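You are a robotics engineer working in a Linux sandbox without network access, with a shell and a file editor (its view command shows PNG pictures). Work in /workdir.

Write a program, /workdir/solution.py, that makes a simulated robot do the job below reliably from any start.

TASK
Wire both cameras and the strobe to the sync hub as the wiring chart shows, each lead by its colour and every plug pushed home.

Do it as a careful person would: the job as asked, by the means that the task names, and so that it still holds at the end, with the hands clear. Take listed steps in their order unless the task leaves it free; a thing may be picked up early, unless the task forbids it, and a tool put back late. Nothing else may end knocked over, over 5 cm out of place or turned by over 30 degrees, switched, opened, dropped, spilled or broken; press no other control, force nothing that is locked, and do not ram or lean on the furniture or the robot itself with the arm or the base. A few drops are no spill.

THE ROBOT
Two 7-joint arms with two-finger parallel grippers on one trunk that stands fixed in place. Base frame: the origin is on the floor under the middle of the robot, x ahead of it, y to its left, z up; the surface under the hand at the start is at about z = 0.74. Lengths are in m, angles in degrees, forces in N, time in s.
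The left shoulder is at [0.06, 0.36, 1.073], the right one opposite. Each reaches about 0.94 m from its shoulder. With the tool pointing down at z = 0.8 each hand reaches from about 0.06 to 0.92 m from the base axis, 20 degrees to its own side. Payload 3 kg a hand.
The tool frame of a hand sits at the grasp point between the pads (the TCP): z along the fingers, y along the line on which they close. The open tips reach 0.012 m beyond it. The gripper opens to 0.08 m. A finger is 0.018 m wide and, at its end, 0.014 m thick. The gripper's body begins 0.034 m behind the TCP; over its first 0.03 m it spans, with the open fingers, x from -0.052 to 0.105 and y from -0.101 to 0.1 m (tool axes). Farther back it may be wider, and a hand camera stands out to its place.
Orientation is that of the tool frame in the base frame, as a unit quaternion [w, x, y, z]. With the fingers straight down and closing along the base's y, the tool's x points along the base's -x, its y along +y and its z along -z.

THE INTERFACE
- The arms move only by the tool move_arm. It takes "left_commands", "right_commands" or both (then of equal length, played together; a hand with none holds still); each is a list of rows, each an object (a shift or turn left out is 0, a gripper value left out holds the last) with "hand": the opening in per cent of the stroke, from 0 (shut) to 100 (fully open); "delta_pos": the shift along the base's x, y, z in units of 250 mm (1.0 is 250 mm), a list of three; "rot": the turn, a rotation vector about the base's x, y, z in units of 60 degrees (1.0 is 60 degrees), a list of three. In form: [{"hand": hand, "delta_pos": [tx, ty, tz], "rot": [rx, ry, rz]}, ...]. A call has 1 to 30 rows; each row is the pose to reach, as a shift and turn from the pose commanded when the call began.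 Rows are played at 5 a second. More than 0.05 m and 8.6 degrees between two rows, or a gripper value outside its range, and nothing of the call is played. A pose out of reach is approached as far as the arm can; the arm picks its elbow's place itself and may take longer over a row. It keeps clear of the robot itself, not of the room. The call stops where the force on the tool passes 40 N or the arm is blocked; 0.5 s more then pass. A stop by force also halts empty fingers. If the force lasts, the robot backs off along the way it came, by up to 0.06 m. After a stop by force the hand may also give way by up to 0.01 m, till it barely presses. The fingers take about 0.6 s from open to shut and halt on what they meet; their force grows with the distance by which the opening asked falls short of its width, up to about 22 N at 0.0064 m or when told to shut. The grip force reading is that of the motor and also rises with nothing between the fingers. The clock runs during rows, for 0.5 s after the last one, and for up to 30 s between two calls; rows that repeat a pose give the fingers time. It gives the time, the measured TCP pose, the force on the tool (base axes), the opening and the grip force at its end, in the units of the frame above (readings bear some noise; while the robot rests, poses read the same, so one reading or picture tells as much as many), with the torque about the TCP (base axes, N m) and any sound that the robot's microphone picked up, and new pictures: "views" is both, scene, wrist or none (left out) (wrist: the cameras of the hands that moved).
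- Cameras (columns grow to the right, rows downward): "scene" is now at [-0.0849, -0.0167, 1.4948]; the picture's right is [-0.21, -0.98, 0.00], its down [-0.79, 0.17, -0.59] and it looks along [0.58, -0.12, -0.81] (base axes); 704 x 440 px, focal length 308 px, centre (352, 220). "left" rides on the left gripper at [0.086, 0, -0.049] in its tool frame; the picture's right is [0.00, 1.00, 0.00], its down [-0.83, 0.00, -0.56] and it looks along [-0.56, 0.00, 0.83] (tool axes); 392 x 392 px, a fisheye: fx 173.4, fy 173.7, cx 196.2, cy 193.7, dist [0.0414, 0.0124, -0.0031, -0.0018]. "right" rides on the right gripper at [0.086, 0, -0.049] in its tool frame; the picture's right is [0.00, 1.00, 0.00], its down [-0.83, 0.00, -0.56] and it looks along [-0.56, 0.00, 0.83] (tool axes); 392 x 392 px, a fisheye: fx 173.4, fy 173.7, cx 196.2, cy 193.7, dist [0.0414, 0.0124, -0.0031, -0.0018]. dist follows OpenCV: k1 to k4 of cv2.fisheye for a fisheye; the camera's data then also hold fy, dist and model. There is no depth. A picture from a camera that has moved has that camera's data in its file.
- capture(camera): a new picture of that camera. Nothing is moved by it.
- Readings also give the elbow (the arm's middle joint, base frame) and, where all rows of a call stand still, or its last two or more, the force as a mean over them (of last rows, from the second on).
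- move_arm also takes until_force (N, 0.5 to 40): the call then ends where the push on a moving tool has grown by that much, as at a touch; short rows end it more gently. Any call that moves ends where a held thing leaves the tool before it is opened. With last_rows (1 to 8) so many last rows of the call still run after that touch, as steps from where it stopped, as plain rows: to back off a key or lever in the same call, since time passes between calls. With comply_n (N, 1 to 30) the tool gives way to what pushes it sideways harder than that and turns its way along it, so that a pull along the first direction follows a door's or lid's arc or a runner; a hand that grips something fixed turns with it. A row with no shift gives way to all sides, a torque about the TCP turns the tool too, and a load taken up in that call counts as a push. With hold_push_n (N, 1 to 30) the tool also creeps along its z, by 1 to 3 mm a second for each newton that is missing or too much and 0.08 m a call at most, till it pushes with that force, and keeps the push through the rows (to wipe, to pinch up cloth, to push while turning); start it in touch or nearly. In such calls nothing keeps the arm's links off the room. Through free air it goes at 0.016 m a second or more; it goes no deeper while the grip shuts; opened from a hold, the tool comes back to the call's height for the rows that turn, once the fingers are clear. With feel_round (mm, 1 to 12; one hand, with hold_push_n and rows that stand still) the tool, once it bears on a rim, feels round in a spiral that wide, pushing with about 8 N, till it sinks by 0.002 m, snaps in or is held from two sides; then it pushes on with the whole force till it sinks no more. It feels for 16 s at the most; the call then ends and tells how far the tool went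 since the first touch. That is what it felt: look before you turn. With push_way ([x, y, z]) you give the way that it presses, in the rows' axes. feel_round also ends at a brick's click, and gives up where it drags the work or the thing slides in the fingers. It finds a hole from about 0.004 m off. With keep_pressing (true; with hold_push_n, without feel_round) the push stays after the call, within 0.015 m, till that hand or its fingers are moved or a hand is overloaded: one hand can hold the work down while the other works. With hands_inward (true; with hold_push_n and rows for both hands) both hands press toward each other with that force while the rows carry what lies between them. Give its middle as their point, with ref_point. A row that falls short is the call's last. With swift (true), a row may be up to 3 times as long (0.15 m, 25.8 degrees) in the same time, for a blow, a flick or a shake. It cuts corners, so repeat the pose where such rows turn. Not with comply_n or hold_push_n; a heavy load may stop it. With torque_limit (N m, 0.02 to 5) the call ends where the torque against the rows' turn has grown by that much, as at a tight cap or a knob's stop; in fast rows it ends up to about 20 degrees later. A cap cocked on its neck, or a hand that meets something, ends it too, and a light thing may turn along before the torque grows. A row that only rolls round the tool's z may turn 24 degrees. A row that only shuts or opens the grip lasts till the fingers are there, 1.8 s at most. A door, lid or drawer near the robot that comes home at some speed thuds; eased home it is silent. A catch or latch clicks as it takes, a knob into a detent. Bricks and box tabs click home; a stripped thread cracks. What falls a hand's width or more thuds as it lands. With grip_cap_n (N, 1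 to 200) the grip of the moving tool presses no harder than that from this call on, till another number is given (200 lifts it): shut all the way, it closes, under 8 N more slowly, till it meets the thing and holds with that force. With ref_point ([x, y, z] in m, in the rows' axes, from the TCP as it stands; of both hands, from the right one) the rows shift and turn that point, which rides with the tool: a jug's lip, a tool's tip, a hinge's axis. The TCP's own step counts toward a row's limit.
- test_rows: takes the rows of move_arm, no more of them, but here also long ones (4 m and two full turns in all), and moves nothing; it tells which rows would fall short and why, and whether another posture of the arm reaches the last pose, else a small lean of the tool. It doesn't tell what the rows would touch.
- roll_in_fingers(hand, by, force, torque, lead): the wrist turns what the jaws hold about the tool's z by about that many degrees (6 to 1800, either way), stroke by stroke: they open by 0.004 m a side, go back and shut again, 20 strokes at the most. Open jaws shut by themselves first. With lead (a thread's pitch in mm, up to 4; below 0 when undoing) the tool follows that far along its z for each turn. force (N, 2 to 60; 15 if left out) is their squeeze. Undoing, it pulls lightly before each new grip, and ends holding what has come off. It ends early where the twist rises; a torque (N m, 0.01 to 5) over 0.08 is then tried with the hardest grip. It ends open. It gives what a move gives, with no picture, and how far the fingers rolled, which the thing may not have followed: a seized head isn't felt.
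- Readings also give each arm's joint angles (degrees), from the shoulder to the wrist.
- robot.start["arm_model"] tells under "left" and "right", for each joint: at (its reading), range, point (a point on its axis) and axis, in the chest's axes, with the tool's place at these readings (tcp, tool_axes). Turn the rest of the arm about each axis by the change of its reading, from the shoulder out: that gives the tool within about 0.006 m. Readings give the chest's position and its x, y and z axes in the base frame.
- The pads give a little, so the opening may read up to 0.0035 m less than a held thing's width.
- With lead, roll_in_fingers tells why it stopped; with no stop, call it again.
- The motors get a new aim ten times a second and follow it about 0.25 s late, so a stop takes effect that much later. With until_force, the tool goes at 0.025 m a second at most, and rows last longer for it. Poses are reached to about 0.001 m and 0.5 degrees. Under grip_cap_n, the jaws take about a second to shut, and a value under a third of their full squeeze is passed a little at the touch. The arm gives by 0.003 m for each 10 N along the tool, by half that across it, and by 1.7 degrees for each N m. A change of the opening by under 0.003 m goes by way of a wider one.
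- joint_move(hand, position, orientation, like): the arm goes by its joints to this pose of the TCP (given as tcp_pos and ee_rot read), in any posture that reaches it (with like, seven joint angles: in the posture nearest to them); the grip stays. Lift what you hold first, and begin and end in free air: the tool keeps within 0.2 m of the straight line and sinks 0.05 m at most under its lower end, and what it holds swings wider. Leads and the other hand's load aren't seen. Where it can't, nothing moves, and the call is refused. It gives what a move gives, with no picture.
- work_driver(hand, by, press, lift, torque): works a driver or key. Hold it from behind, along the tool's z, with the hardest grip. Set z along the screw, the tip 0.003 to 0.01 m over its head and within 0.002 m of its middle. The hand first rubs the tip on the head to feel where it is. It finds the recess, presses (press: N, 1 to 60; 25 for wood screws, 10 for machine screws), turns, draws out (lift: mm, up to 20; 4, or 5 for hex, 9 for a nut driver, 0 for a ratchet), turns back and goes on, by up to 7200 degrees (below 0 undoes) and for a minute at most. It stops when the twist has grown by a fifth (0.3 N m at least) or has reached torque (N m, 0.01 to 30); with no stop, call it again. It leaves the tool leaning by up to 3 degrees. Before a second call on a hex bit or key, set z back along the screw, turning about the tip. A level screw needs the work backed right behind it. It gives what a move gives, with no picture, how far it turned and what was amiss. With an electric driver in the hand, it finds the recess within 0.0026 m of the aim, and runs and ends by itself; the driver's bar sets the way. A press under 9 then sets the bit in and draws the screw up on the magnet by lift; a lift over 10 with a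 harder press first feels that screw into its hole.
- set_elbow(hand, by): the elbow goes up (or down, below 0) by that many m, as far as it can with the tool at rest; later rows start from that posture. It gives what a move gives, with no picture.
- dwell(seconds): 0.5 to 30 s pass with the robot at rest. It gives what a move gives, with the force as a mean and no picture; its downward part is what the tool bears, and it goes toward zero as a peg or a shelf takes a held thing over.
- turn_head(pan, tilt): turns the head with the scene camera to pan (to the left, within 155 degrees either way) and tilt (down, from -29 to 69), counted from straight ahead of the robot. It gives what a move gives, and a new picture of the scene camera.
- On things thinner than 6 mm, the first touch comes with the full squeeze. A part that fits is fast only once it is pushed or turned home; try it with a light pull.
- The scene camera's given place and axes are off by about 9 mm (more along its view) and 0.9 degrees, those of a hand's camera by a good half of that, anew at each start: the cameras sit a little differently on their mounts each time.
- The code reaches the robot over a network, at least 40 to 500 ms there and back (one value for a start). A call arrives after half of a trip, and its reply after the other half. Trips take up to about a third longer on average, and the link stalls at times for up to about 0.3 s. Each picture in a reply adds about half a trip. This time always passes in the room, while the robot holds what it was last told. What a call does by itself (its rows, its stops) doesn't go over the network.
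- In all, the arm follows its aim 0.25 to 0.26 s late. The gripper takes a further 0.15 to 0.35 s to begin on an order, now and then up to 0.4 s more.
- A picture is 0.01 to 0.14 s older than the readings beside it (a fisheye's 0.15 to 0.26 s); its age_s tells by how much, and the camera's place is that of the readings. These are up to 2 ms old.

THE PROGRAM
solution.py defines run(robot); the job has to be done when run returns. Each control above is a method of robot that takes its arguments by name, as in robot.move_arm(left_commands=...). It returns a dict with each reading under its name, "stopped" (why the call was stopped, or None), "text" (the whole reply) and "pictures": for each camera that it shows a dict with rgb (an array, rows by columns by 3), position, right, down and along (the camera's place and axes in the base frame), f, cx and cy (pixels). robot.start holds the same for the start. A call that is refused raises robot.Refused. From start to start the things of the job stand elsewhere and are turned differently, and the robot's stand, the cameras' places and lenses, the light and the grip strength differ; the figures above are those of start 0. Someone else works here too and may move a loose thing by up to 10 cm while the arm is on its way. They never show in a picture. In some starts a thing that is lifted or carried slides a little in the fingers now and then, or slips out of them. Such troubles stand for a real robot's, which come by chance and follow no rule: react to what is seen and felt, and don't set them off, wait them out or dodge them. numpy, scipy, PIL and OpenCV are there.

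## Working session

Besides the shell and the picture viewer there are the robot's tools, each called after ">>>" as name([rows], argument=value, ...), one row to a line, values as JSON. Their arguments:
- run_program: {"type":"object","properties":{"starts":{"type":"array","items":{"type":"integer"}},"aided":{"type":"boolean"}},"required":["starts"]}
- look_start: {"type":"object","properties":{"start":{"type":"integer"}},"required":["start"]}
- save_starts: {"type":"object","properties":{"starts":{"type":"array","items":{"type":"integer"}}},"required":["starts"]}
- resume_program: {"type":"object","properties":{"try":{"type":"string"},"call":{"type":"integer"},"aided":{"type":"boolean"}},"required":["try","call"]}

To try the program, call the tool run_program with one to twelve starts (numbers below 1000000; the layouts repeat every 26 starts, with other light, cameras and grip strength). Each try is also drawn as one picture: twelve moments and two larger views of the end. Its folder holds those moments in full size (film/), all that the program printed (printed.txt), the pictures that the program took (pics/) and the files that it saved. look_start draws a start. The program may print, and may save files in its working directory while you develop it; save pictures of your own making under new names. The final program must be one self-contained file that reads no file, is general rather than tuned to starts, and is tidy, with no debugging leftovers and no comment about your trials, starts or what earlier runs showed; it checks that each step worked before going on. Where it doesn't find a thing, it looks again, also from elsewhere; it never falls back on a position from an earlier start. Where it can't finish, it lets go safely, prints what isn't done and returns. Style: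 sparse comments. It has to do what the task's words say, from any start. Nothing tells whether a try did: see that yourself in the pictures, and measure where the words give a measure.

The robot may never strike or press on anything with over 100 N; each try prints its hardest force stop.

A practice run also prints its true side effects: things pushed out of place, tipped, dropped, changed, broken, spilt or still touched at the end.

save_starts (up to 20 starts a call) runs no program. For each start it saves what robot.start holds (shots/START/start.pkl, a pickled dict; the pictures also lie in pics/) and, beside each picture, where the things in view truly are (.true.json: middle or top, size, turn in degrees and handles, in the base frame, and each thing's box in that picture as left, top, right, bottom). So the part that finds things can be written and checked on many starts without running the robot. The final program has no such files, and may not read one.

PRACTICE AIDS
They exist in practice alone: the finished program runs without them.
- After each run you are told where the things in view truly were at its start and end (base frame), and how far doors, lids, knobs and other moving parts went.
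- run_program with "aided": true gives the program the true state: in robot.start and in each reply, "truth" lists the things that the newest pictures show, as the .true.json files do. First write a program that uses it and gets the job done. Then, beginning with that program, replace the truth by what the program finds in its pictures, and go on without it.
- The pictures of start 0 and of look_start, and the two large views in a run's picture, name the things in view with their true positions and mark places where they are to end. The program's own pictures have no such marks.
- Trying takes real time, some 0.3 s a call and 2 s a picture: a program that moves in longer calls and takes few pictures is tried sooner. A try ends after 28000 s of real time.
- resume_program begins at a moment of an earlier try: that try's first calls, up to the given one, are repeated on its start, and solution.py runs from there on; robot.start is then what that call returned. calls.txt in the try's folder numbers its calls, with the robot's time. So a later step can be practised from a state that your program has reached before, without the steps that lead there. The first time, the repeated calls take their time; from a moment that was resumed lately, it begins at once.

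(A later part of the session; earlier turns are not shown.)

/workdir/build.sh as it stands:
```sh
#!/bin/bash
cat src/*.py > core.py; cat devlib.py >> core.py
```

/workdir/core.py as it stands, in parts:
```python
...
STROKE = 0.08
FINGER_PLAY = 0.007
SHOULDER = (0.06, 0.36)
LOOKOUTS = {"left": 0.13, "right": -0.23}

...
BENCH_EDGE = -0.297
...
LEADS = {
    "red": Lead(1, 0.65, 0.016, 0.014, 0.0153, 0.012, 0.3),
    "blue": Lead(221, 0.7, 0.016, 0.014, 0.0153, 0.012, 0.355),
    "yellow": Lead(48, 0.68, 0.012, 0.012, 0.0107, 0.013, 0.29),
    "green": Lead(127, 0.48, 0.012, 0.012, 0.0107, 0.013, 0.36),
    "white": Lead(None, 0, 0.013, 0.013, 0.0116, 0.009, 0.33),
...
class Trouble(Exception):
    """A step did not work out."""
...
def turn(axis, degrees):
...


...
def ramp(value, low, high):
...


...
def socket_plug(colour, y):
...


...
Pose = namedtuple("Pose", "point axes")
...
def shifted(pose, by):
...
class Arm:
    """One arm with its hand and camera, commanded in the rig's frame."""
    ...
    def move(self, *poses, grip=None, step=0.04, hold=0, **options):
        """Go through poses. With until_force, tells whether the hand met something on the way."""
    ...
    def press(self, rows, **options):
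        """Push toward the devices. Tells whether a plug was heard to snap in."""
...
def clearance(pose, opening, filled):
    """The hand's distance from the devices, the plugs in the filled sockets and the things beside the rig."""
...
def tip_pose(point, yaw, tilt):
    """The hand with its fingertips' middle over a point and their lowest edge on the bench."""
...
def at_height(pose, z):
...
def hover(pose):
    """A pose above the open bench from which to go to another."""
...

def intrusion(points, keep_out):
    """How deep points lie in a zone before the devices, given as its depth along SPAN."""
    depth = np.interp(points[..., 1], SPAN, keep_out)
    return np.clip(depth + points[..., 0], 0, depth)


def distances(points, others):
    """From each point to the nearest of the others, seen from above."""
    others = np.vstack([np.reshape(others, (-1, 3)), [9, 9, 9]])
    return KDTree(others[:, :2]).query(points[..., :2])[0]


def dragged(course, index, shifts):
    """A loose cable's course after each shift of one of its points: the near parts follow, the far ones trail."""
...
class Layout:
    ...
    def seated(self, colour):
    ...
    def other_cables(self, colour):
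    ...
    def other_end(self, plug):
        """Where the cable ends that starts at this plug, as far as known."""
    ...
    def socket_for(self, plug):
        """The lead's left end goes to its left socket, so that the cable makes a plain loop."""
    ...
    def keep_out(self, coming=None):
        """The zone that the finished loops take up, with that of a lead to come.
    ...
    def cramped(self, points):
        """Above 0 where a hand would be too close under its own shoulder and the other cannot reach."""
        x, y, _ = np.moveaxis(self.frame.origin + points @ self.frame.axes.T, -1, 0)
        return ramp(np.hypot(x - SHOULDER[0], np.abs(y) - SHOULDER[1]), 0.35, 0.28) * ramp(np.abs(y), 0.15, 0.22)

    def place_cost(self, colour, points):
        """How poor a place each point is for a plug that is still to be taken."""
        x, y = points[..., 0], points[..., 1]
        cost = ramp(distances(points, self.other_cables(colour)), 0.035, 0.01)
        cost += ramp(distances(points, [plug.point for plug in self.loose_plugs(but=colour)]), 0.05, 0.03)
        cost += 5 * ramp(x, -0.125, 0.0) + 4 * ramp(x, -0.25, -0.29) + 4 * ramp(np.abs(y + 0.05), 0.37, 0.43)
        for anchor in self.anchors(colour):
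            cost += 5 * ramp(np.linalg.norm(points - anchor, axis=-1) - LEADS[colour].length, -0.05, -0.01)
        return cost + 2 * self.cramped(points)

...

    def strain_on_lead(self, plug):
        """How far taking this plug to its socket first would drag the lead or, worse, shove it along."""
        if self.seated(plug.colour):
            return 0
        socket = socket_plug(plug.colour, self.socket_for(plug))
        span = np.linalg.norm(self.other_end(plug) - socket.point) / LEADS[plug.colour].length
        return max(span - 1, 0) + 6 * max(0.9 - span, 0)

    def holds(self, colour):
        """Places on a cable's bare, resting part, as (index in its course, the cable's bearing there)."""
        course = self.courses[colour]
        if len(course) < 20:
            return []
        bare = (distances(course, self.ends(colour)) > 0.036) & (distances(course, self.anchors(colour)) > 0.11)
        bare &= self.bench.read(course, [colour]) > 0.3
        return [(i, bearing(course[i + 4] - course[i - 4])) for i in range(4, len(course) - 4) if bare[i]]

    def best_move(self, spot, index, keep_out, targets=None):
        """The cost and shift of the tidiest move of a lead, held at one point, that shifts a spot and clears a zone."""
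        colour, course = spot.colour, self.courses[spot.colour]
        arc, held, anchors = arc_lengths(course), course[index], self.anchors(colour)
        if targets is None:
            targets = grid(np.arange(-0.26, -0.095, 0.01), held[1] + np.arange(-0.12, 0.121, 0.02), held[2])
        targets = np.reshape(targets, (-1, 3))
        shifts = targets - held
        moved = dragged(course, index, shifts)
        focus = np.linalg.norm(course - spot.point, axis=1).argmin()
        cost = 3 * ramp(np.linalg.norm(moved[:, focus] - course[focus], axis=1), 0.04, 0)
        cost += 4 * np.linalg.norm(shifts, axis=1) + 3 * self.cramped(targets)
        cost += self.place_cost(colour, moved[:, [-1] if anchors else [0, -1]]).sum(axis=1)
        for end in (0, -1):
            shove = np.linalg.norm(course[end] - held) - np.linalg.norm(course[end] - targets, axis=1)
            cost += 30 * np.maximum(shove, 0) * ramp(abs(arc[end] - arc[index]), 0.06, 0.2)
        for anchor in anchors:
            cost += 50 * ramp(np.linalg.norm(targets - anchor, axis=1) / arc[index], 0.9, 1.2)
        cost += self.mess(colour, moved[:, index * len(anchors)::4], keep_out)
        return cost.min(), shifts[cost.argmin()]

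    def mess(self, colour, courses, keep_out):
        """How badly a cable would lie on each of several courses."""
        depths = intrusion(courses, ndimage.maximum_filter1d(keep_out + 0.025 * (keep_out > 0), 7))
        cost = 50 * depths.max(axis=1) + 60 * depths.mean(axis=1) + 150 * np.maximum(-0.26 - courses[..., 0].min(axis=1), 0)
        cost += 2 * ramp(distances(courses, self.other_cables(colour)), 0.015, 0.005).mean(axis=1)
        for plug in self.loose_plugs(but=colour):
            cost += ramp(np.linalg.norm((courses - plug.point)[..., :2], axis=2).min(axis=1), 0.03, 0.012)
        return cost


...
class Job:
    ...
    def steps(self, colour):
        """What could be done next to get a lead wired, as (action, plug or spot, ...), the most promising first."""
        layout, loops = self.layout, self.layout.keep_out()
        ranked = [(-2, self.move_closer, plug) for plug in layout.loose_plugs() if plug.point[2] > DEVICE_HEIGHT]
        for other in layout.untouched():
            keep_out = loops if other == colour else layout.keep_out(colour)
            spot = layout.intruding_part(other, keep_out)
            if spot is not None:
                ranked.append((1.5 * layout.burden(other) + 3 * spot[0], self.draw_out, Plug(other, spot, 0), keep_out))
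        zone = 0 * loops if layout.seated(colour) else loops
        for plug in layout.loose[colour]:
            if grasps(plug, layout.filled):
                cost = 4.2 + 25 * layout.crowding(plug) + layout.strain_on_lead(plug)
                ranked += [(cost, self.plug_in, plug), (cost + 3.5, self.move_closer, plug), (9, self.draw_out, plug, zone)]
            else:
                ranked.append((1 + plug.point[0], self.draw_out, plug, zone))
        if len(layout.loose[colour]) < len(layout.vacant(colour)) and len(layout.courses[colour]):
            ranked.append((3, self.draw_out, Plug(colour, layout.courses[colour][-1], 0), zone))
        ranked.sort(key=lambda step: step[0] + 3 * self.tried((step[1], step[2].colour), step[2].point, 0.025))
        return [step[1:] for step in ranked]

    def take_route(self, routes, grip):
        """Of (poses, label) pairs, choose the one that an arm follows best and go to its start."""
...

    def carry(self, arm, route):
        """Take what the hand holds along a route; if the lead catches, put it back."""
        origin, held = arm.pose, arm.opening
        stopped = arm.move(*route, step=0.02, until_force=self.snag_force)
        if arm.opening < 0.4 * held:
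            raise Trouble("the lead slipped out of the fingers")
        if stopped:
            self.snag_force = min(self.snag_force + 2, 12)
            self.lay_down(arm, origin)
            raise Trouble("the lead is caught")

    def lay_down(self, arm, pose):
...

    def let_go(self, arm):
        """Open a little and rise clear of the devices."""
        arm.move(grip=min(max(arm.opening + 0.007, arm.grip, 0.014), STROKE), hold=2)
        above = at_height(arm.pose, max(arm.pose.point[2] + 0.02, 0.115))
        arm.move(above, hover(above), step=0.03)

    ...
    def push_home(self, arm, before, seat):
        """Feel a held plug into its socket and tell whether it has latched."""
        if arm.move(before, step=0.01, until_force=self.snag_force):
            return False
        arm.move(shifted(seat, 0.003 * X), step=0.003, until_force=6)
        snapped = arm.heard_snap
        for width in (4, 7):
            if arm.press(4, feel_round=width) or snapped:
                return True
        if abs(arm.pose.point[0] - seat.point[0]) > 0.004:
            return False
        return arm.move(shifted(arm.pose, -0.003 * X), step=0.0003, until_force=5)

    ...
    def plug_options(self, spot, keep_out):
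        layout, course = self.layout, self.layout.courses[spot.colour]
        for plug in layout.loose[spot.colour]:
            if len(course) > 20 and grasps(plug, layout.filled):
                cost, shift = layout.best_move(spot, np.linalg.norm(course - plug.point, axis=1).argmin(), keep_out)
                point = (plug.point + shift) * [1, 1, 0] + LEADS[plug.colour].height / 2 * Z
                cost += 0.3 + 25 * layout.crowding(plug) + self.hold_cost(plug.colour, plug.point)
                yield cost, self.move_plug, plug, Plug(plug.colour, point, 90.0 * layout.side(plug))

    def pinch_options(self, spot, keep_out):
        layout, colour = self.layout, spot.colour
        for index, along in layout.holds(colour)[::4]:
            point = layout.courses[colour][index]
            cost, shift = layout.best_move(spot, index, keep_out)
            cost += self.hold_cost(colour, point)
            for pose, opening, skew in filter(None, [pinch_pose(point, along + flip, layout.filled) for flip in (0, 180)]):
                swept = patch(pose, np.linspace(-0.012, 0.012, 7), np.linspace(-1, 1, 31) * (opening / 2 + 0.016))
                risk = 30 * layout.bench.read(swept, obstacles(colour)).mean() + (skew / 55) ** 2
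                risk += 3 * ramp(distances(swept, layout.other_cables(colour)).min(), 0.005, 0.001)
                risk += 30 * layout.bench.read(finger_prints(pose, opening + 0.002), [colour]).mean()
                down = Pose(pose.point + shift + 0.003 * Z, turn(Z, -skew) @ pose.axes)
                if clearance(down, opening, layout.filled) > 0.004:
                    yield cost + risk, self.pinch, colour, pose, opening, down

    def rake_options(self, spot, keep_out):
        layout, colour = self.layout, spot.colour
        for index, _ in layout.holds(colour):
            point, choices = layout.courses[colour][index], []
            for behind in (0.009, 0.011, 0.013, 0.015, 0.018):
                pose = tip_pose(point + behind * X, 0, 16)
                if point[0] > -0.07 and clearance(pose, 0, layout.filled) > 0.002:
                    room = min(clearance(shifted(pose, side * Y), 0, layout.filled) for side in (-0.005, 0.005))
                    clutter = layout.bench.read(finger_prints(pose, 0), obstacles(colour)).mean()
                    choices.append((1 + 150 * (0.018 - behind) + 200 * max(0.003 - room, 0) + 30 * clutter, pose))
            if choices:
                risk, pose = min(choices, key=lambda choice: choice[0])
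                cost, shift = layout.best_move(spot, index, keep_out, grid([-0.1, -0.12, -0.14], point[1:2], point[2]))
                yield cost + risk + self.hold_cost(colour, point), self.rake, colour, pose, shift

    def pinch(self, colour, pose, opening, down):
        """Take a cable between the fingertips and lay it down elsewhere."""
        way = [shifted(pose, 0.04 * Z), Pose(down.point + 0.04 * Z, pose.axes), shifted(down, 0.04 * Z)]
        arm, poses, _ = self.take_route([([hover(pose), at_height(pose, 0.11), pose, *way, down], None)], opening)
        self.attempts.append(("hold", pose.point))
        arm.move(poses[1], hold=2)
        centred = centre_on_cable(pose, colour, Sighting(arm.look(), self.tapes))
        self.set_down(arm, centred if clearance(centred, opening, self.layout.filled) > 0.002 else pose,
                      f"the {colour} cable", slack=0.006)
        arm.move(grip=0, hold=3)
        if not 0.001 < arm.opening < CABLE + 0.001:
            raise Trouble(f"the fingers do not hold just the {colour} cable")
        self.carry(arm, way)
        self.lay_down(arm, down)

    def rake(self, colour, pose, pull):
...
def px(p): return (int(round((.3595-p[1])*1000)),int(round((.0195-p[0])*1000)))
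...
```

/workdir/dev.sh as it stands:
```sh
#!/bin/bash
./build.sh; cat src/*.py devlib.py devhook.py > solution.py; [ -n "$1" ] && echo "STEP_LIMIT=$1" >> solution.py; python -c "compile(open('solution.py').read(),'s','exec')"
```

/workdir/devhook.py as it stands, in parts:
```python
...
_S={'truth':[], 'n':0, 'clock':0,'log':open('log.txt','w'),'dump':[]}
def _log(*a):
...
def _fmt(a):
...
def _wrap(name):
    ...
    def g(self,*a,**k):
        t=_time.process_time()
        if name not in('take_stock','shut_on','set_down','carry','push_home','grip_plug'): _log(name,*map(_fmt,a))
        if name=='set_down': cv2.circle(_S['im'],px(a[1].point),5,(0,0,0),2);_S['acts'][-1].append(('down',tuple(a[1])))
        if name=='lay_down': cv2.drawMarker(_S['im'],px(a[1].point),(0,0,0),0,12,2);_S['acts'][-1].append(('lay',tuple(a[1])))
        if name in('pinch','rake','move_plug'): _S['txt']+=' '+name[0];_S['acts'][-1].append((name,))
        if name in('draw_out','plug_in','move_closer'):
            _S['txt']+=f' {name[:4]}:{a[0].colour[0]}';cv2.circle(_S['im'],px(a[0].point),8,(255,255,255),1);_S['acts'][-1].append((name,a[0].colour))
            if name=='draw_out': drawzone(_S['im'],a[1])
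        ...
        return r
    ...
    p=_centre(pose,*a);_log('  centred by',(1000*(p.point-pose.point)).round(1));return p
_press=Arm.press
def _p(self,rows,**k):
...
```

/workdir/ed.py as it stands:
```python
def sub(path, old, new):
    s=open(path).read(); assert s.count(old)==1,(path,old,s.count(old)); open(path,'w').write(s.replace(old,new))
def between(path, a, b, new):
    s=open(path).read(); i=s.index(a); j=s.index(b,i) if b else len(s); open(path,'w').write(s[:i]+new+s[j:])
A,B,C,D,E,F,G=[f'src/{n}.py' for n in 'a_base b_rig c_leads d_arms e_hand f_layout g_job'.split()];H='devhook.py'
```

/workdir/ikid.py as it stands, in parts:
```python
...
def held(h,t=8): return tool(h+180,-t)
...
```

View /workdir/v/a.png

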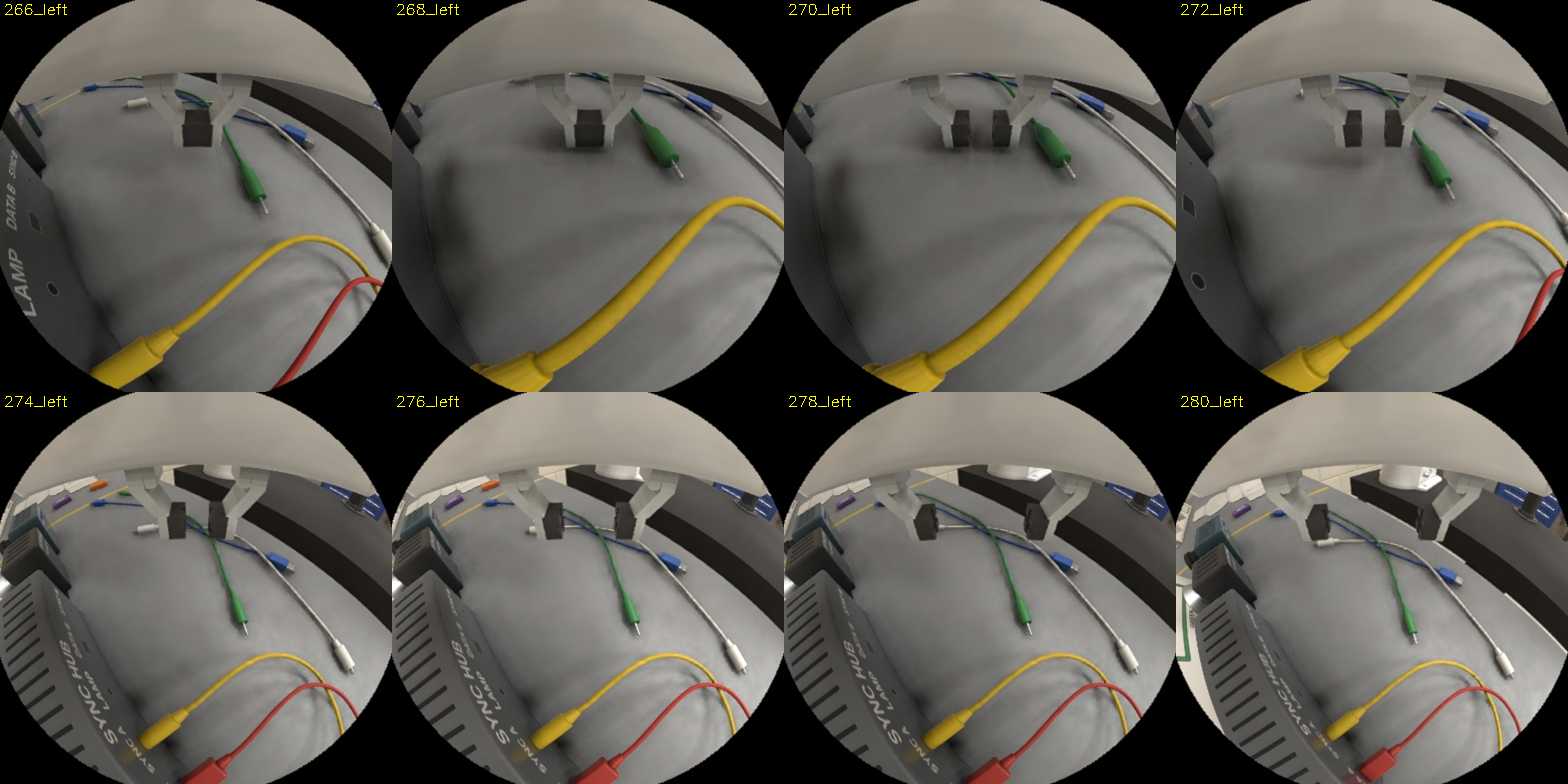

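```bash
cd /workdir && python - <<'EOF'
from ed import *
sub(F,'0.35, 0.28) * ramp(np.abs(y), 0.15, 0.22)','0.35, 0.3) * ramp(np.abs(y), 0.19, 0.25)')
sub(F,'return cost + 2 * self.cramped(points)','return cost + 4 * self.cramped(points)')
between(F,'    def strain_on_lead','    def holds','''    def aftermath(self, plug):
        """The drawbacks of taking this plug first: its lead is dragged or, worse, shoved, maybe out of reach."""
        course = self.courses[plug.colour]
        if self.seated(plug.colour) or len(course) < 20:
            return 0
        socket = socket_plug(plug.colour, self.socket_for(plug)).point
        span = np.linalg.norm(self.other_end(plug) - socket) / LEADS[plug.colour].length
        index = nearest_index(course, plug.point)
        moved = dragged(course, index, np.array([socket - 0.025 * X - course[index]]) * [1, 1, 0])[0]
        return max(span - 1, 0) + 6 * max(0.9 - span, 0) + 4 * self.cramped(moved[0 if 2 * index > len(course) else -1])

''')
sub(F,'def intrusion(','''def nearest_index(course, point):
    return np.linalg.norm(course - point, axis=1).argmin()


def intrusion(''')
sub(F,'np.arange(-0.26, -0.095, 0.01), held[1]','np.arange(-0.23, -0.095, 0.01), held[1]')
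sub(F,'focus = np.linalg.norm(course - spot.point, axis=1).argmin()','focus = nearest_index(course, spot.point)')
sub(F,'''        for end in (0, -1):
            shove = np.linalg.norm(course[end] - held) - np.linalg.norm(course[end] - targets, axis=1)
            cost += 30 * np.maximum(shove, 0) * ramp(abs(arc[end] - arc[index]), 0.06, 0.2)
''','''        for end, far_end in ((0, -1), (-1, 0)):
            length = abs(arc[end] - arc[index])
            shove = np.linalg.norm(course[end] - held) - np.linalg.norm(course[end] - targets, axis=1)
            cost += 30 * np.maximum(shove, 0) * ramp(length, 0.06, 0.2)
            # Once let go, a short end swings into line with the long one.
            line = targets - moved[:, far_end]
            swing = (length + 0.025) * ramp(length, 0.16, 0.12) * line[:, 0] / (np.linalg.norm(line, axis=1) + 1e-9)
            cost += overhang(targets[:, 0] + swing)
''')
sub(F,'''        cost = 50 * depths.max(axis=1) + 60 * depths.mean(axis=1) + 150 * np.maximum(-0.26 - courses[..., 0].min(axis=1), 0)
        cost += 2 * ramp(distances(courses, self.other_cables(colour)), 0.015, 0.005).mean(axis=1)
''','''        cables = self.other_cables(colour)
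        cost = 50 * depths.max(axis=1) + 60 * depths.mean(axis=1) + overhang(courses[..., 0].min(axis=1))
        cost += 2 * ramp(distances(courses, cables), 0.015, 0.005).mean(axis=1)
        cost += 3 * ramp(distances(courses, cables[overhang(cables[:, 0]) > 0]).min(axis=1), 0.05, 0.02)
''')
sub(F,'def distances(','''def overhang(x):
    """A cost that grows toward the bench's front edge and beyond."""
    return 150 * np.maximum(BENCH_EDGE + 0.04 - x, 0)


def distances(''')

sub(G,'''layout.strain_on_lead(plug)
                ranked += [(cost, self.plug_in, plug), (cost + 3.5, self.move_closer, plug), (9, self.draw_out, plug, zone)]
''','''layout.aftermath(plug)
                ranked += [(cost, self.plug_in, plug), (cost + 3.5, self.move_closer, plug),
                           (9 - 4 * layout.cramped(plug.point) * (not layout.seated(colour)), self.draw_out, plug, zone)]
''')
sub(G,'np.linalg.norm(course - plug.point, axis=1).argmin(), keep_out)','nearest_index(course, plug.point), keep_out)')
sub(G,'''        if arm.opening < 0.4 * held:
            raise Trouble("the lead slipped out of the fingers")
''','''        self.check_hold(arm, held)
''')
sub(G,'''    def carry(self''','''    def check_hold(self, arm, width):
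        if arm.opening < 0.4 * width:
            raise Trouble("the lead slipped out of the fingers")

    def carry(self''')
sub(G,'''        if arm.move(before, step=0.01, until_force=self.snag_force):
            return False
        arm.move(shifted(seat, 0.003 * X), step=0.003, until_force=6)
        snapped = arm.heard_snap
        for width in (4, 7):
            if arm.press(4, feel_round=width) or snapped:
                return True
''','''        held = arm.opening
        if arm.move(before, step=0.01, until_force=self.snag_force):
            return False
        self.check_hold(arm, held)
        arm.move(shifted(seat, 0.003 * X), step=0.003, until_force=6)
        snapped = arm.heard_snap
        for width in (4, 7):
            self.check_hold(arm, held)
            if arm.press(4, feel_round=width) or snapped:
                return True
        self.check_hold(arm, held)
''')
sub(G,'''    def let_go(self, arm):
        """Open a little and rise clear of the devices."""
        arm.move(grip=min(max(arm.opening + 0.007, arm.grip, 0.014), STROKE), hold=2)
''','''    def let_go(self, arm, opening=0.014):
        """Open and rise clear of the devices."""
        arm.move(grip=min(max(arm.opening + FINGER_PLAY, arm.grip, opening), STROKE), hold=2)
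''')
sub(G,'''                down = Pose(pose.point + shift + 0.003 * Z, turn(Z, -skew) @ pose.axes)
                if clearance(down, opening, layout.filled) > 0.004:
''','''                down = Pose(pose.point + shift + (0.035 if layout.seated(colour) else 0.018) * Z, turn(Z, -skew) @ pose.axes)
                if clearance(down, RELEASE, layout.filled) > 0.004:
''')
sub(G,'''        """Take a cable between the fingertips and lay it down elsewhere."""
        way = [shifted(pose, 0.04 * Z), Pose(down.point + 0.04 * Z, pose.axes), shifted(down, 0.04 * Z)]
        arm, poses, _ = self.take_route([([hover(pose), at_height(pose, 0.11), pose, *way, down], None)], opening)
''','''        """Take a cable between the fingertips and put it elsewhere.

        It is let go just above the bench and with a wide opening, so that it cannot catch behind a pad.
        """
        lifted = shifted(pose, 0.04 * Z)
        over = at_height(down, lifted.point[2])
        share = ramp(-0.11, lifted.point[0], min(over.point[0], lifted.point[0] - 0.001))
        clear = shifted(lifted, share * (over.point - lifted.point))
        way = [lifted, clear, Pose(clear.point, down.axes), over, down]
        arm, poses, _ = self.take_route([([hover(pose), at_height(pose, 0.11), pose, *way], None)], opening)
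''')
sub(G,'''        self.carry(arm, way)
        self.lay_down(arm, down)
''','''        self.carry(arm, way)
        self.let_go(arm, RELEASE)
''')
sub(G,'''        for index, _ in layout.holds(colour):
            point, choices = layout.courses[colour][index], []
            for behind in (0.009, 0.011, 0.013, 0.015, 0.018):
                pose = tip_pose(point + behind * X, 0, 16)
                if point[0] > -0.07 and clearance(pose, 0, layout.filled) > 0.002:
''','''        for index, _ in layout.holds(colour):
            point, choices = layout.courses[colour][index], []
            if point[0] < -0.07 or intrusion(point, layout.keep_out()) > 0:
                continue
            for behind in (0.009, 0.011, 0.013, 0.015, 0.018):
                pose = tip_pose(point + behind * X, 0, 16)
                if clearance(pose, 0, layout.filled) > 0.002:
''')
sub(A,'FINGER_PLAY = 0.007\n','FINGER_PLAY = 0.007\nRELEASE = 0.045\n')
sub(H,"""        if name in('pinch','rake','move_plug'):""","""        if name=='pinch': cv2.drawMarker(_S['im'],px(a[3].point),(0,0,0),1,10,1)
        if name in('pinch','rake','move_plug'):""")
sub(H,"""_press=Arm.press""","""_move=Arm.move
def _m(self,*p,**k):
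    q=self.joints
    try: return _move(self,*p,**k)
    except Trouble as e:
        if 'short' in str(e): _log('  SHORT',_fmt(self.pose),_fmt(p[-1]),q,self.joints,self.reading['text'][:300].replace('\\n',' | '))
        raise
Arm.move=_m
_press=Arm.press""")
EOF
./build.sh; python t20.py 021:20:0,2,3,4 021:0:0,8,9,10 021:12:0,11,12 021:5:0
```

```text
20/0 ywrgb draw:y pinch x0 4.0
20/2 ywgrb draw:y pinch x0 1.7
20/3 brwyg draw:w pinch x0 1.8
20/4 brywg draw:b pinch x0 5.3
0/0 yrgwb draw:y pinch x0 2.2
0/8 gwb draw:b pinch x0 1.4
0/9 gbw plug:gx draw:g pinch x1 2.0
0/10 gbw plug:gx move:gx draw:g pinch x4 1.4
12/0 wrgyb draw:w pinch x0 3.3
12/11 gr plug:gx draw:g pinch x1 2.2
12/12 gr plug:gx move:gx draw:g pinch x21 1.9
5/0 ywbgr draw:y pinch x0 2.2
```

View /workdir/v/a.png

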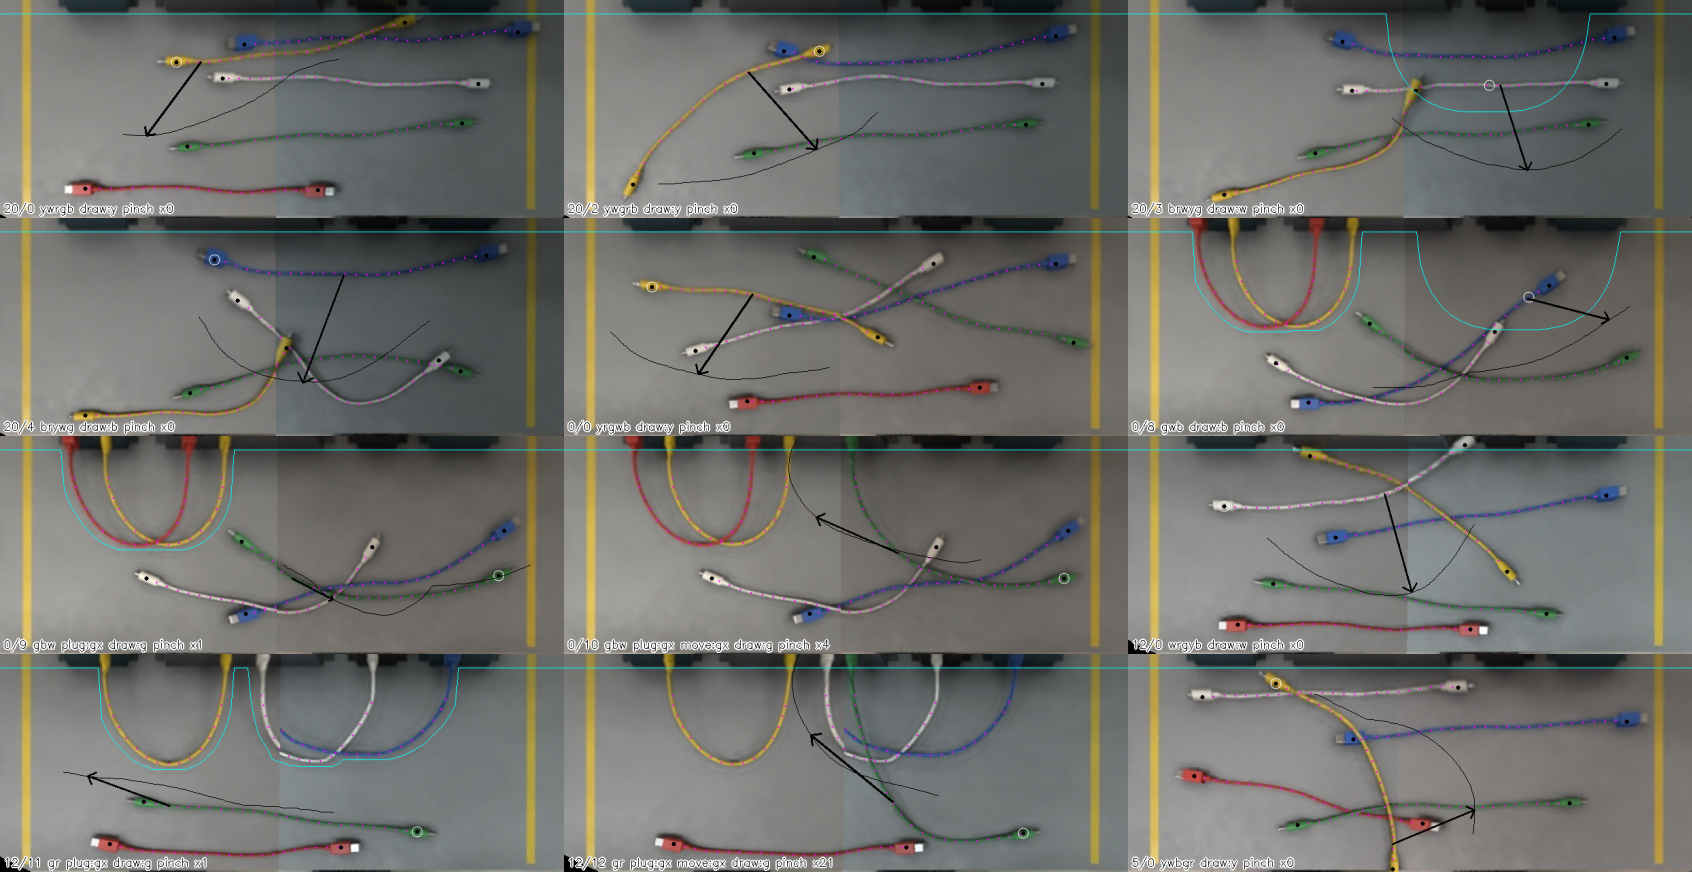

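```bash
cd /workdir && python - <<'EOF'
from ed import *
sub(F,'np.abs(y) - SHOULDER[1]), 0.35','np.minimum(np.abs(y) - SHOULDER[1], 0)), 0.35')
sub(F,'cost += 30 * np.maximum(shove, 0) * ramp(length, 0.06, 0.2)','cost += (15 if anchors and end == 0 else 50) * np.maximum(shove, 0) * ramp(length, 0.06, 0.2)')
EOF
./build.sh; python t20.py 021:0:9,10 021:12:12; ./dev.sh 45
```

```text
0/9 gbw plug:gx draw:g pinch x1 2.0
0/10 gbw plug:gx move:gx draw:g pinch x4 1.5
12/12 gr plug:gx move:gx draw:g pinch x4 1.3
```

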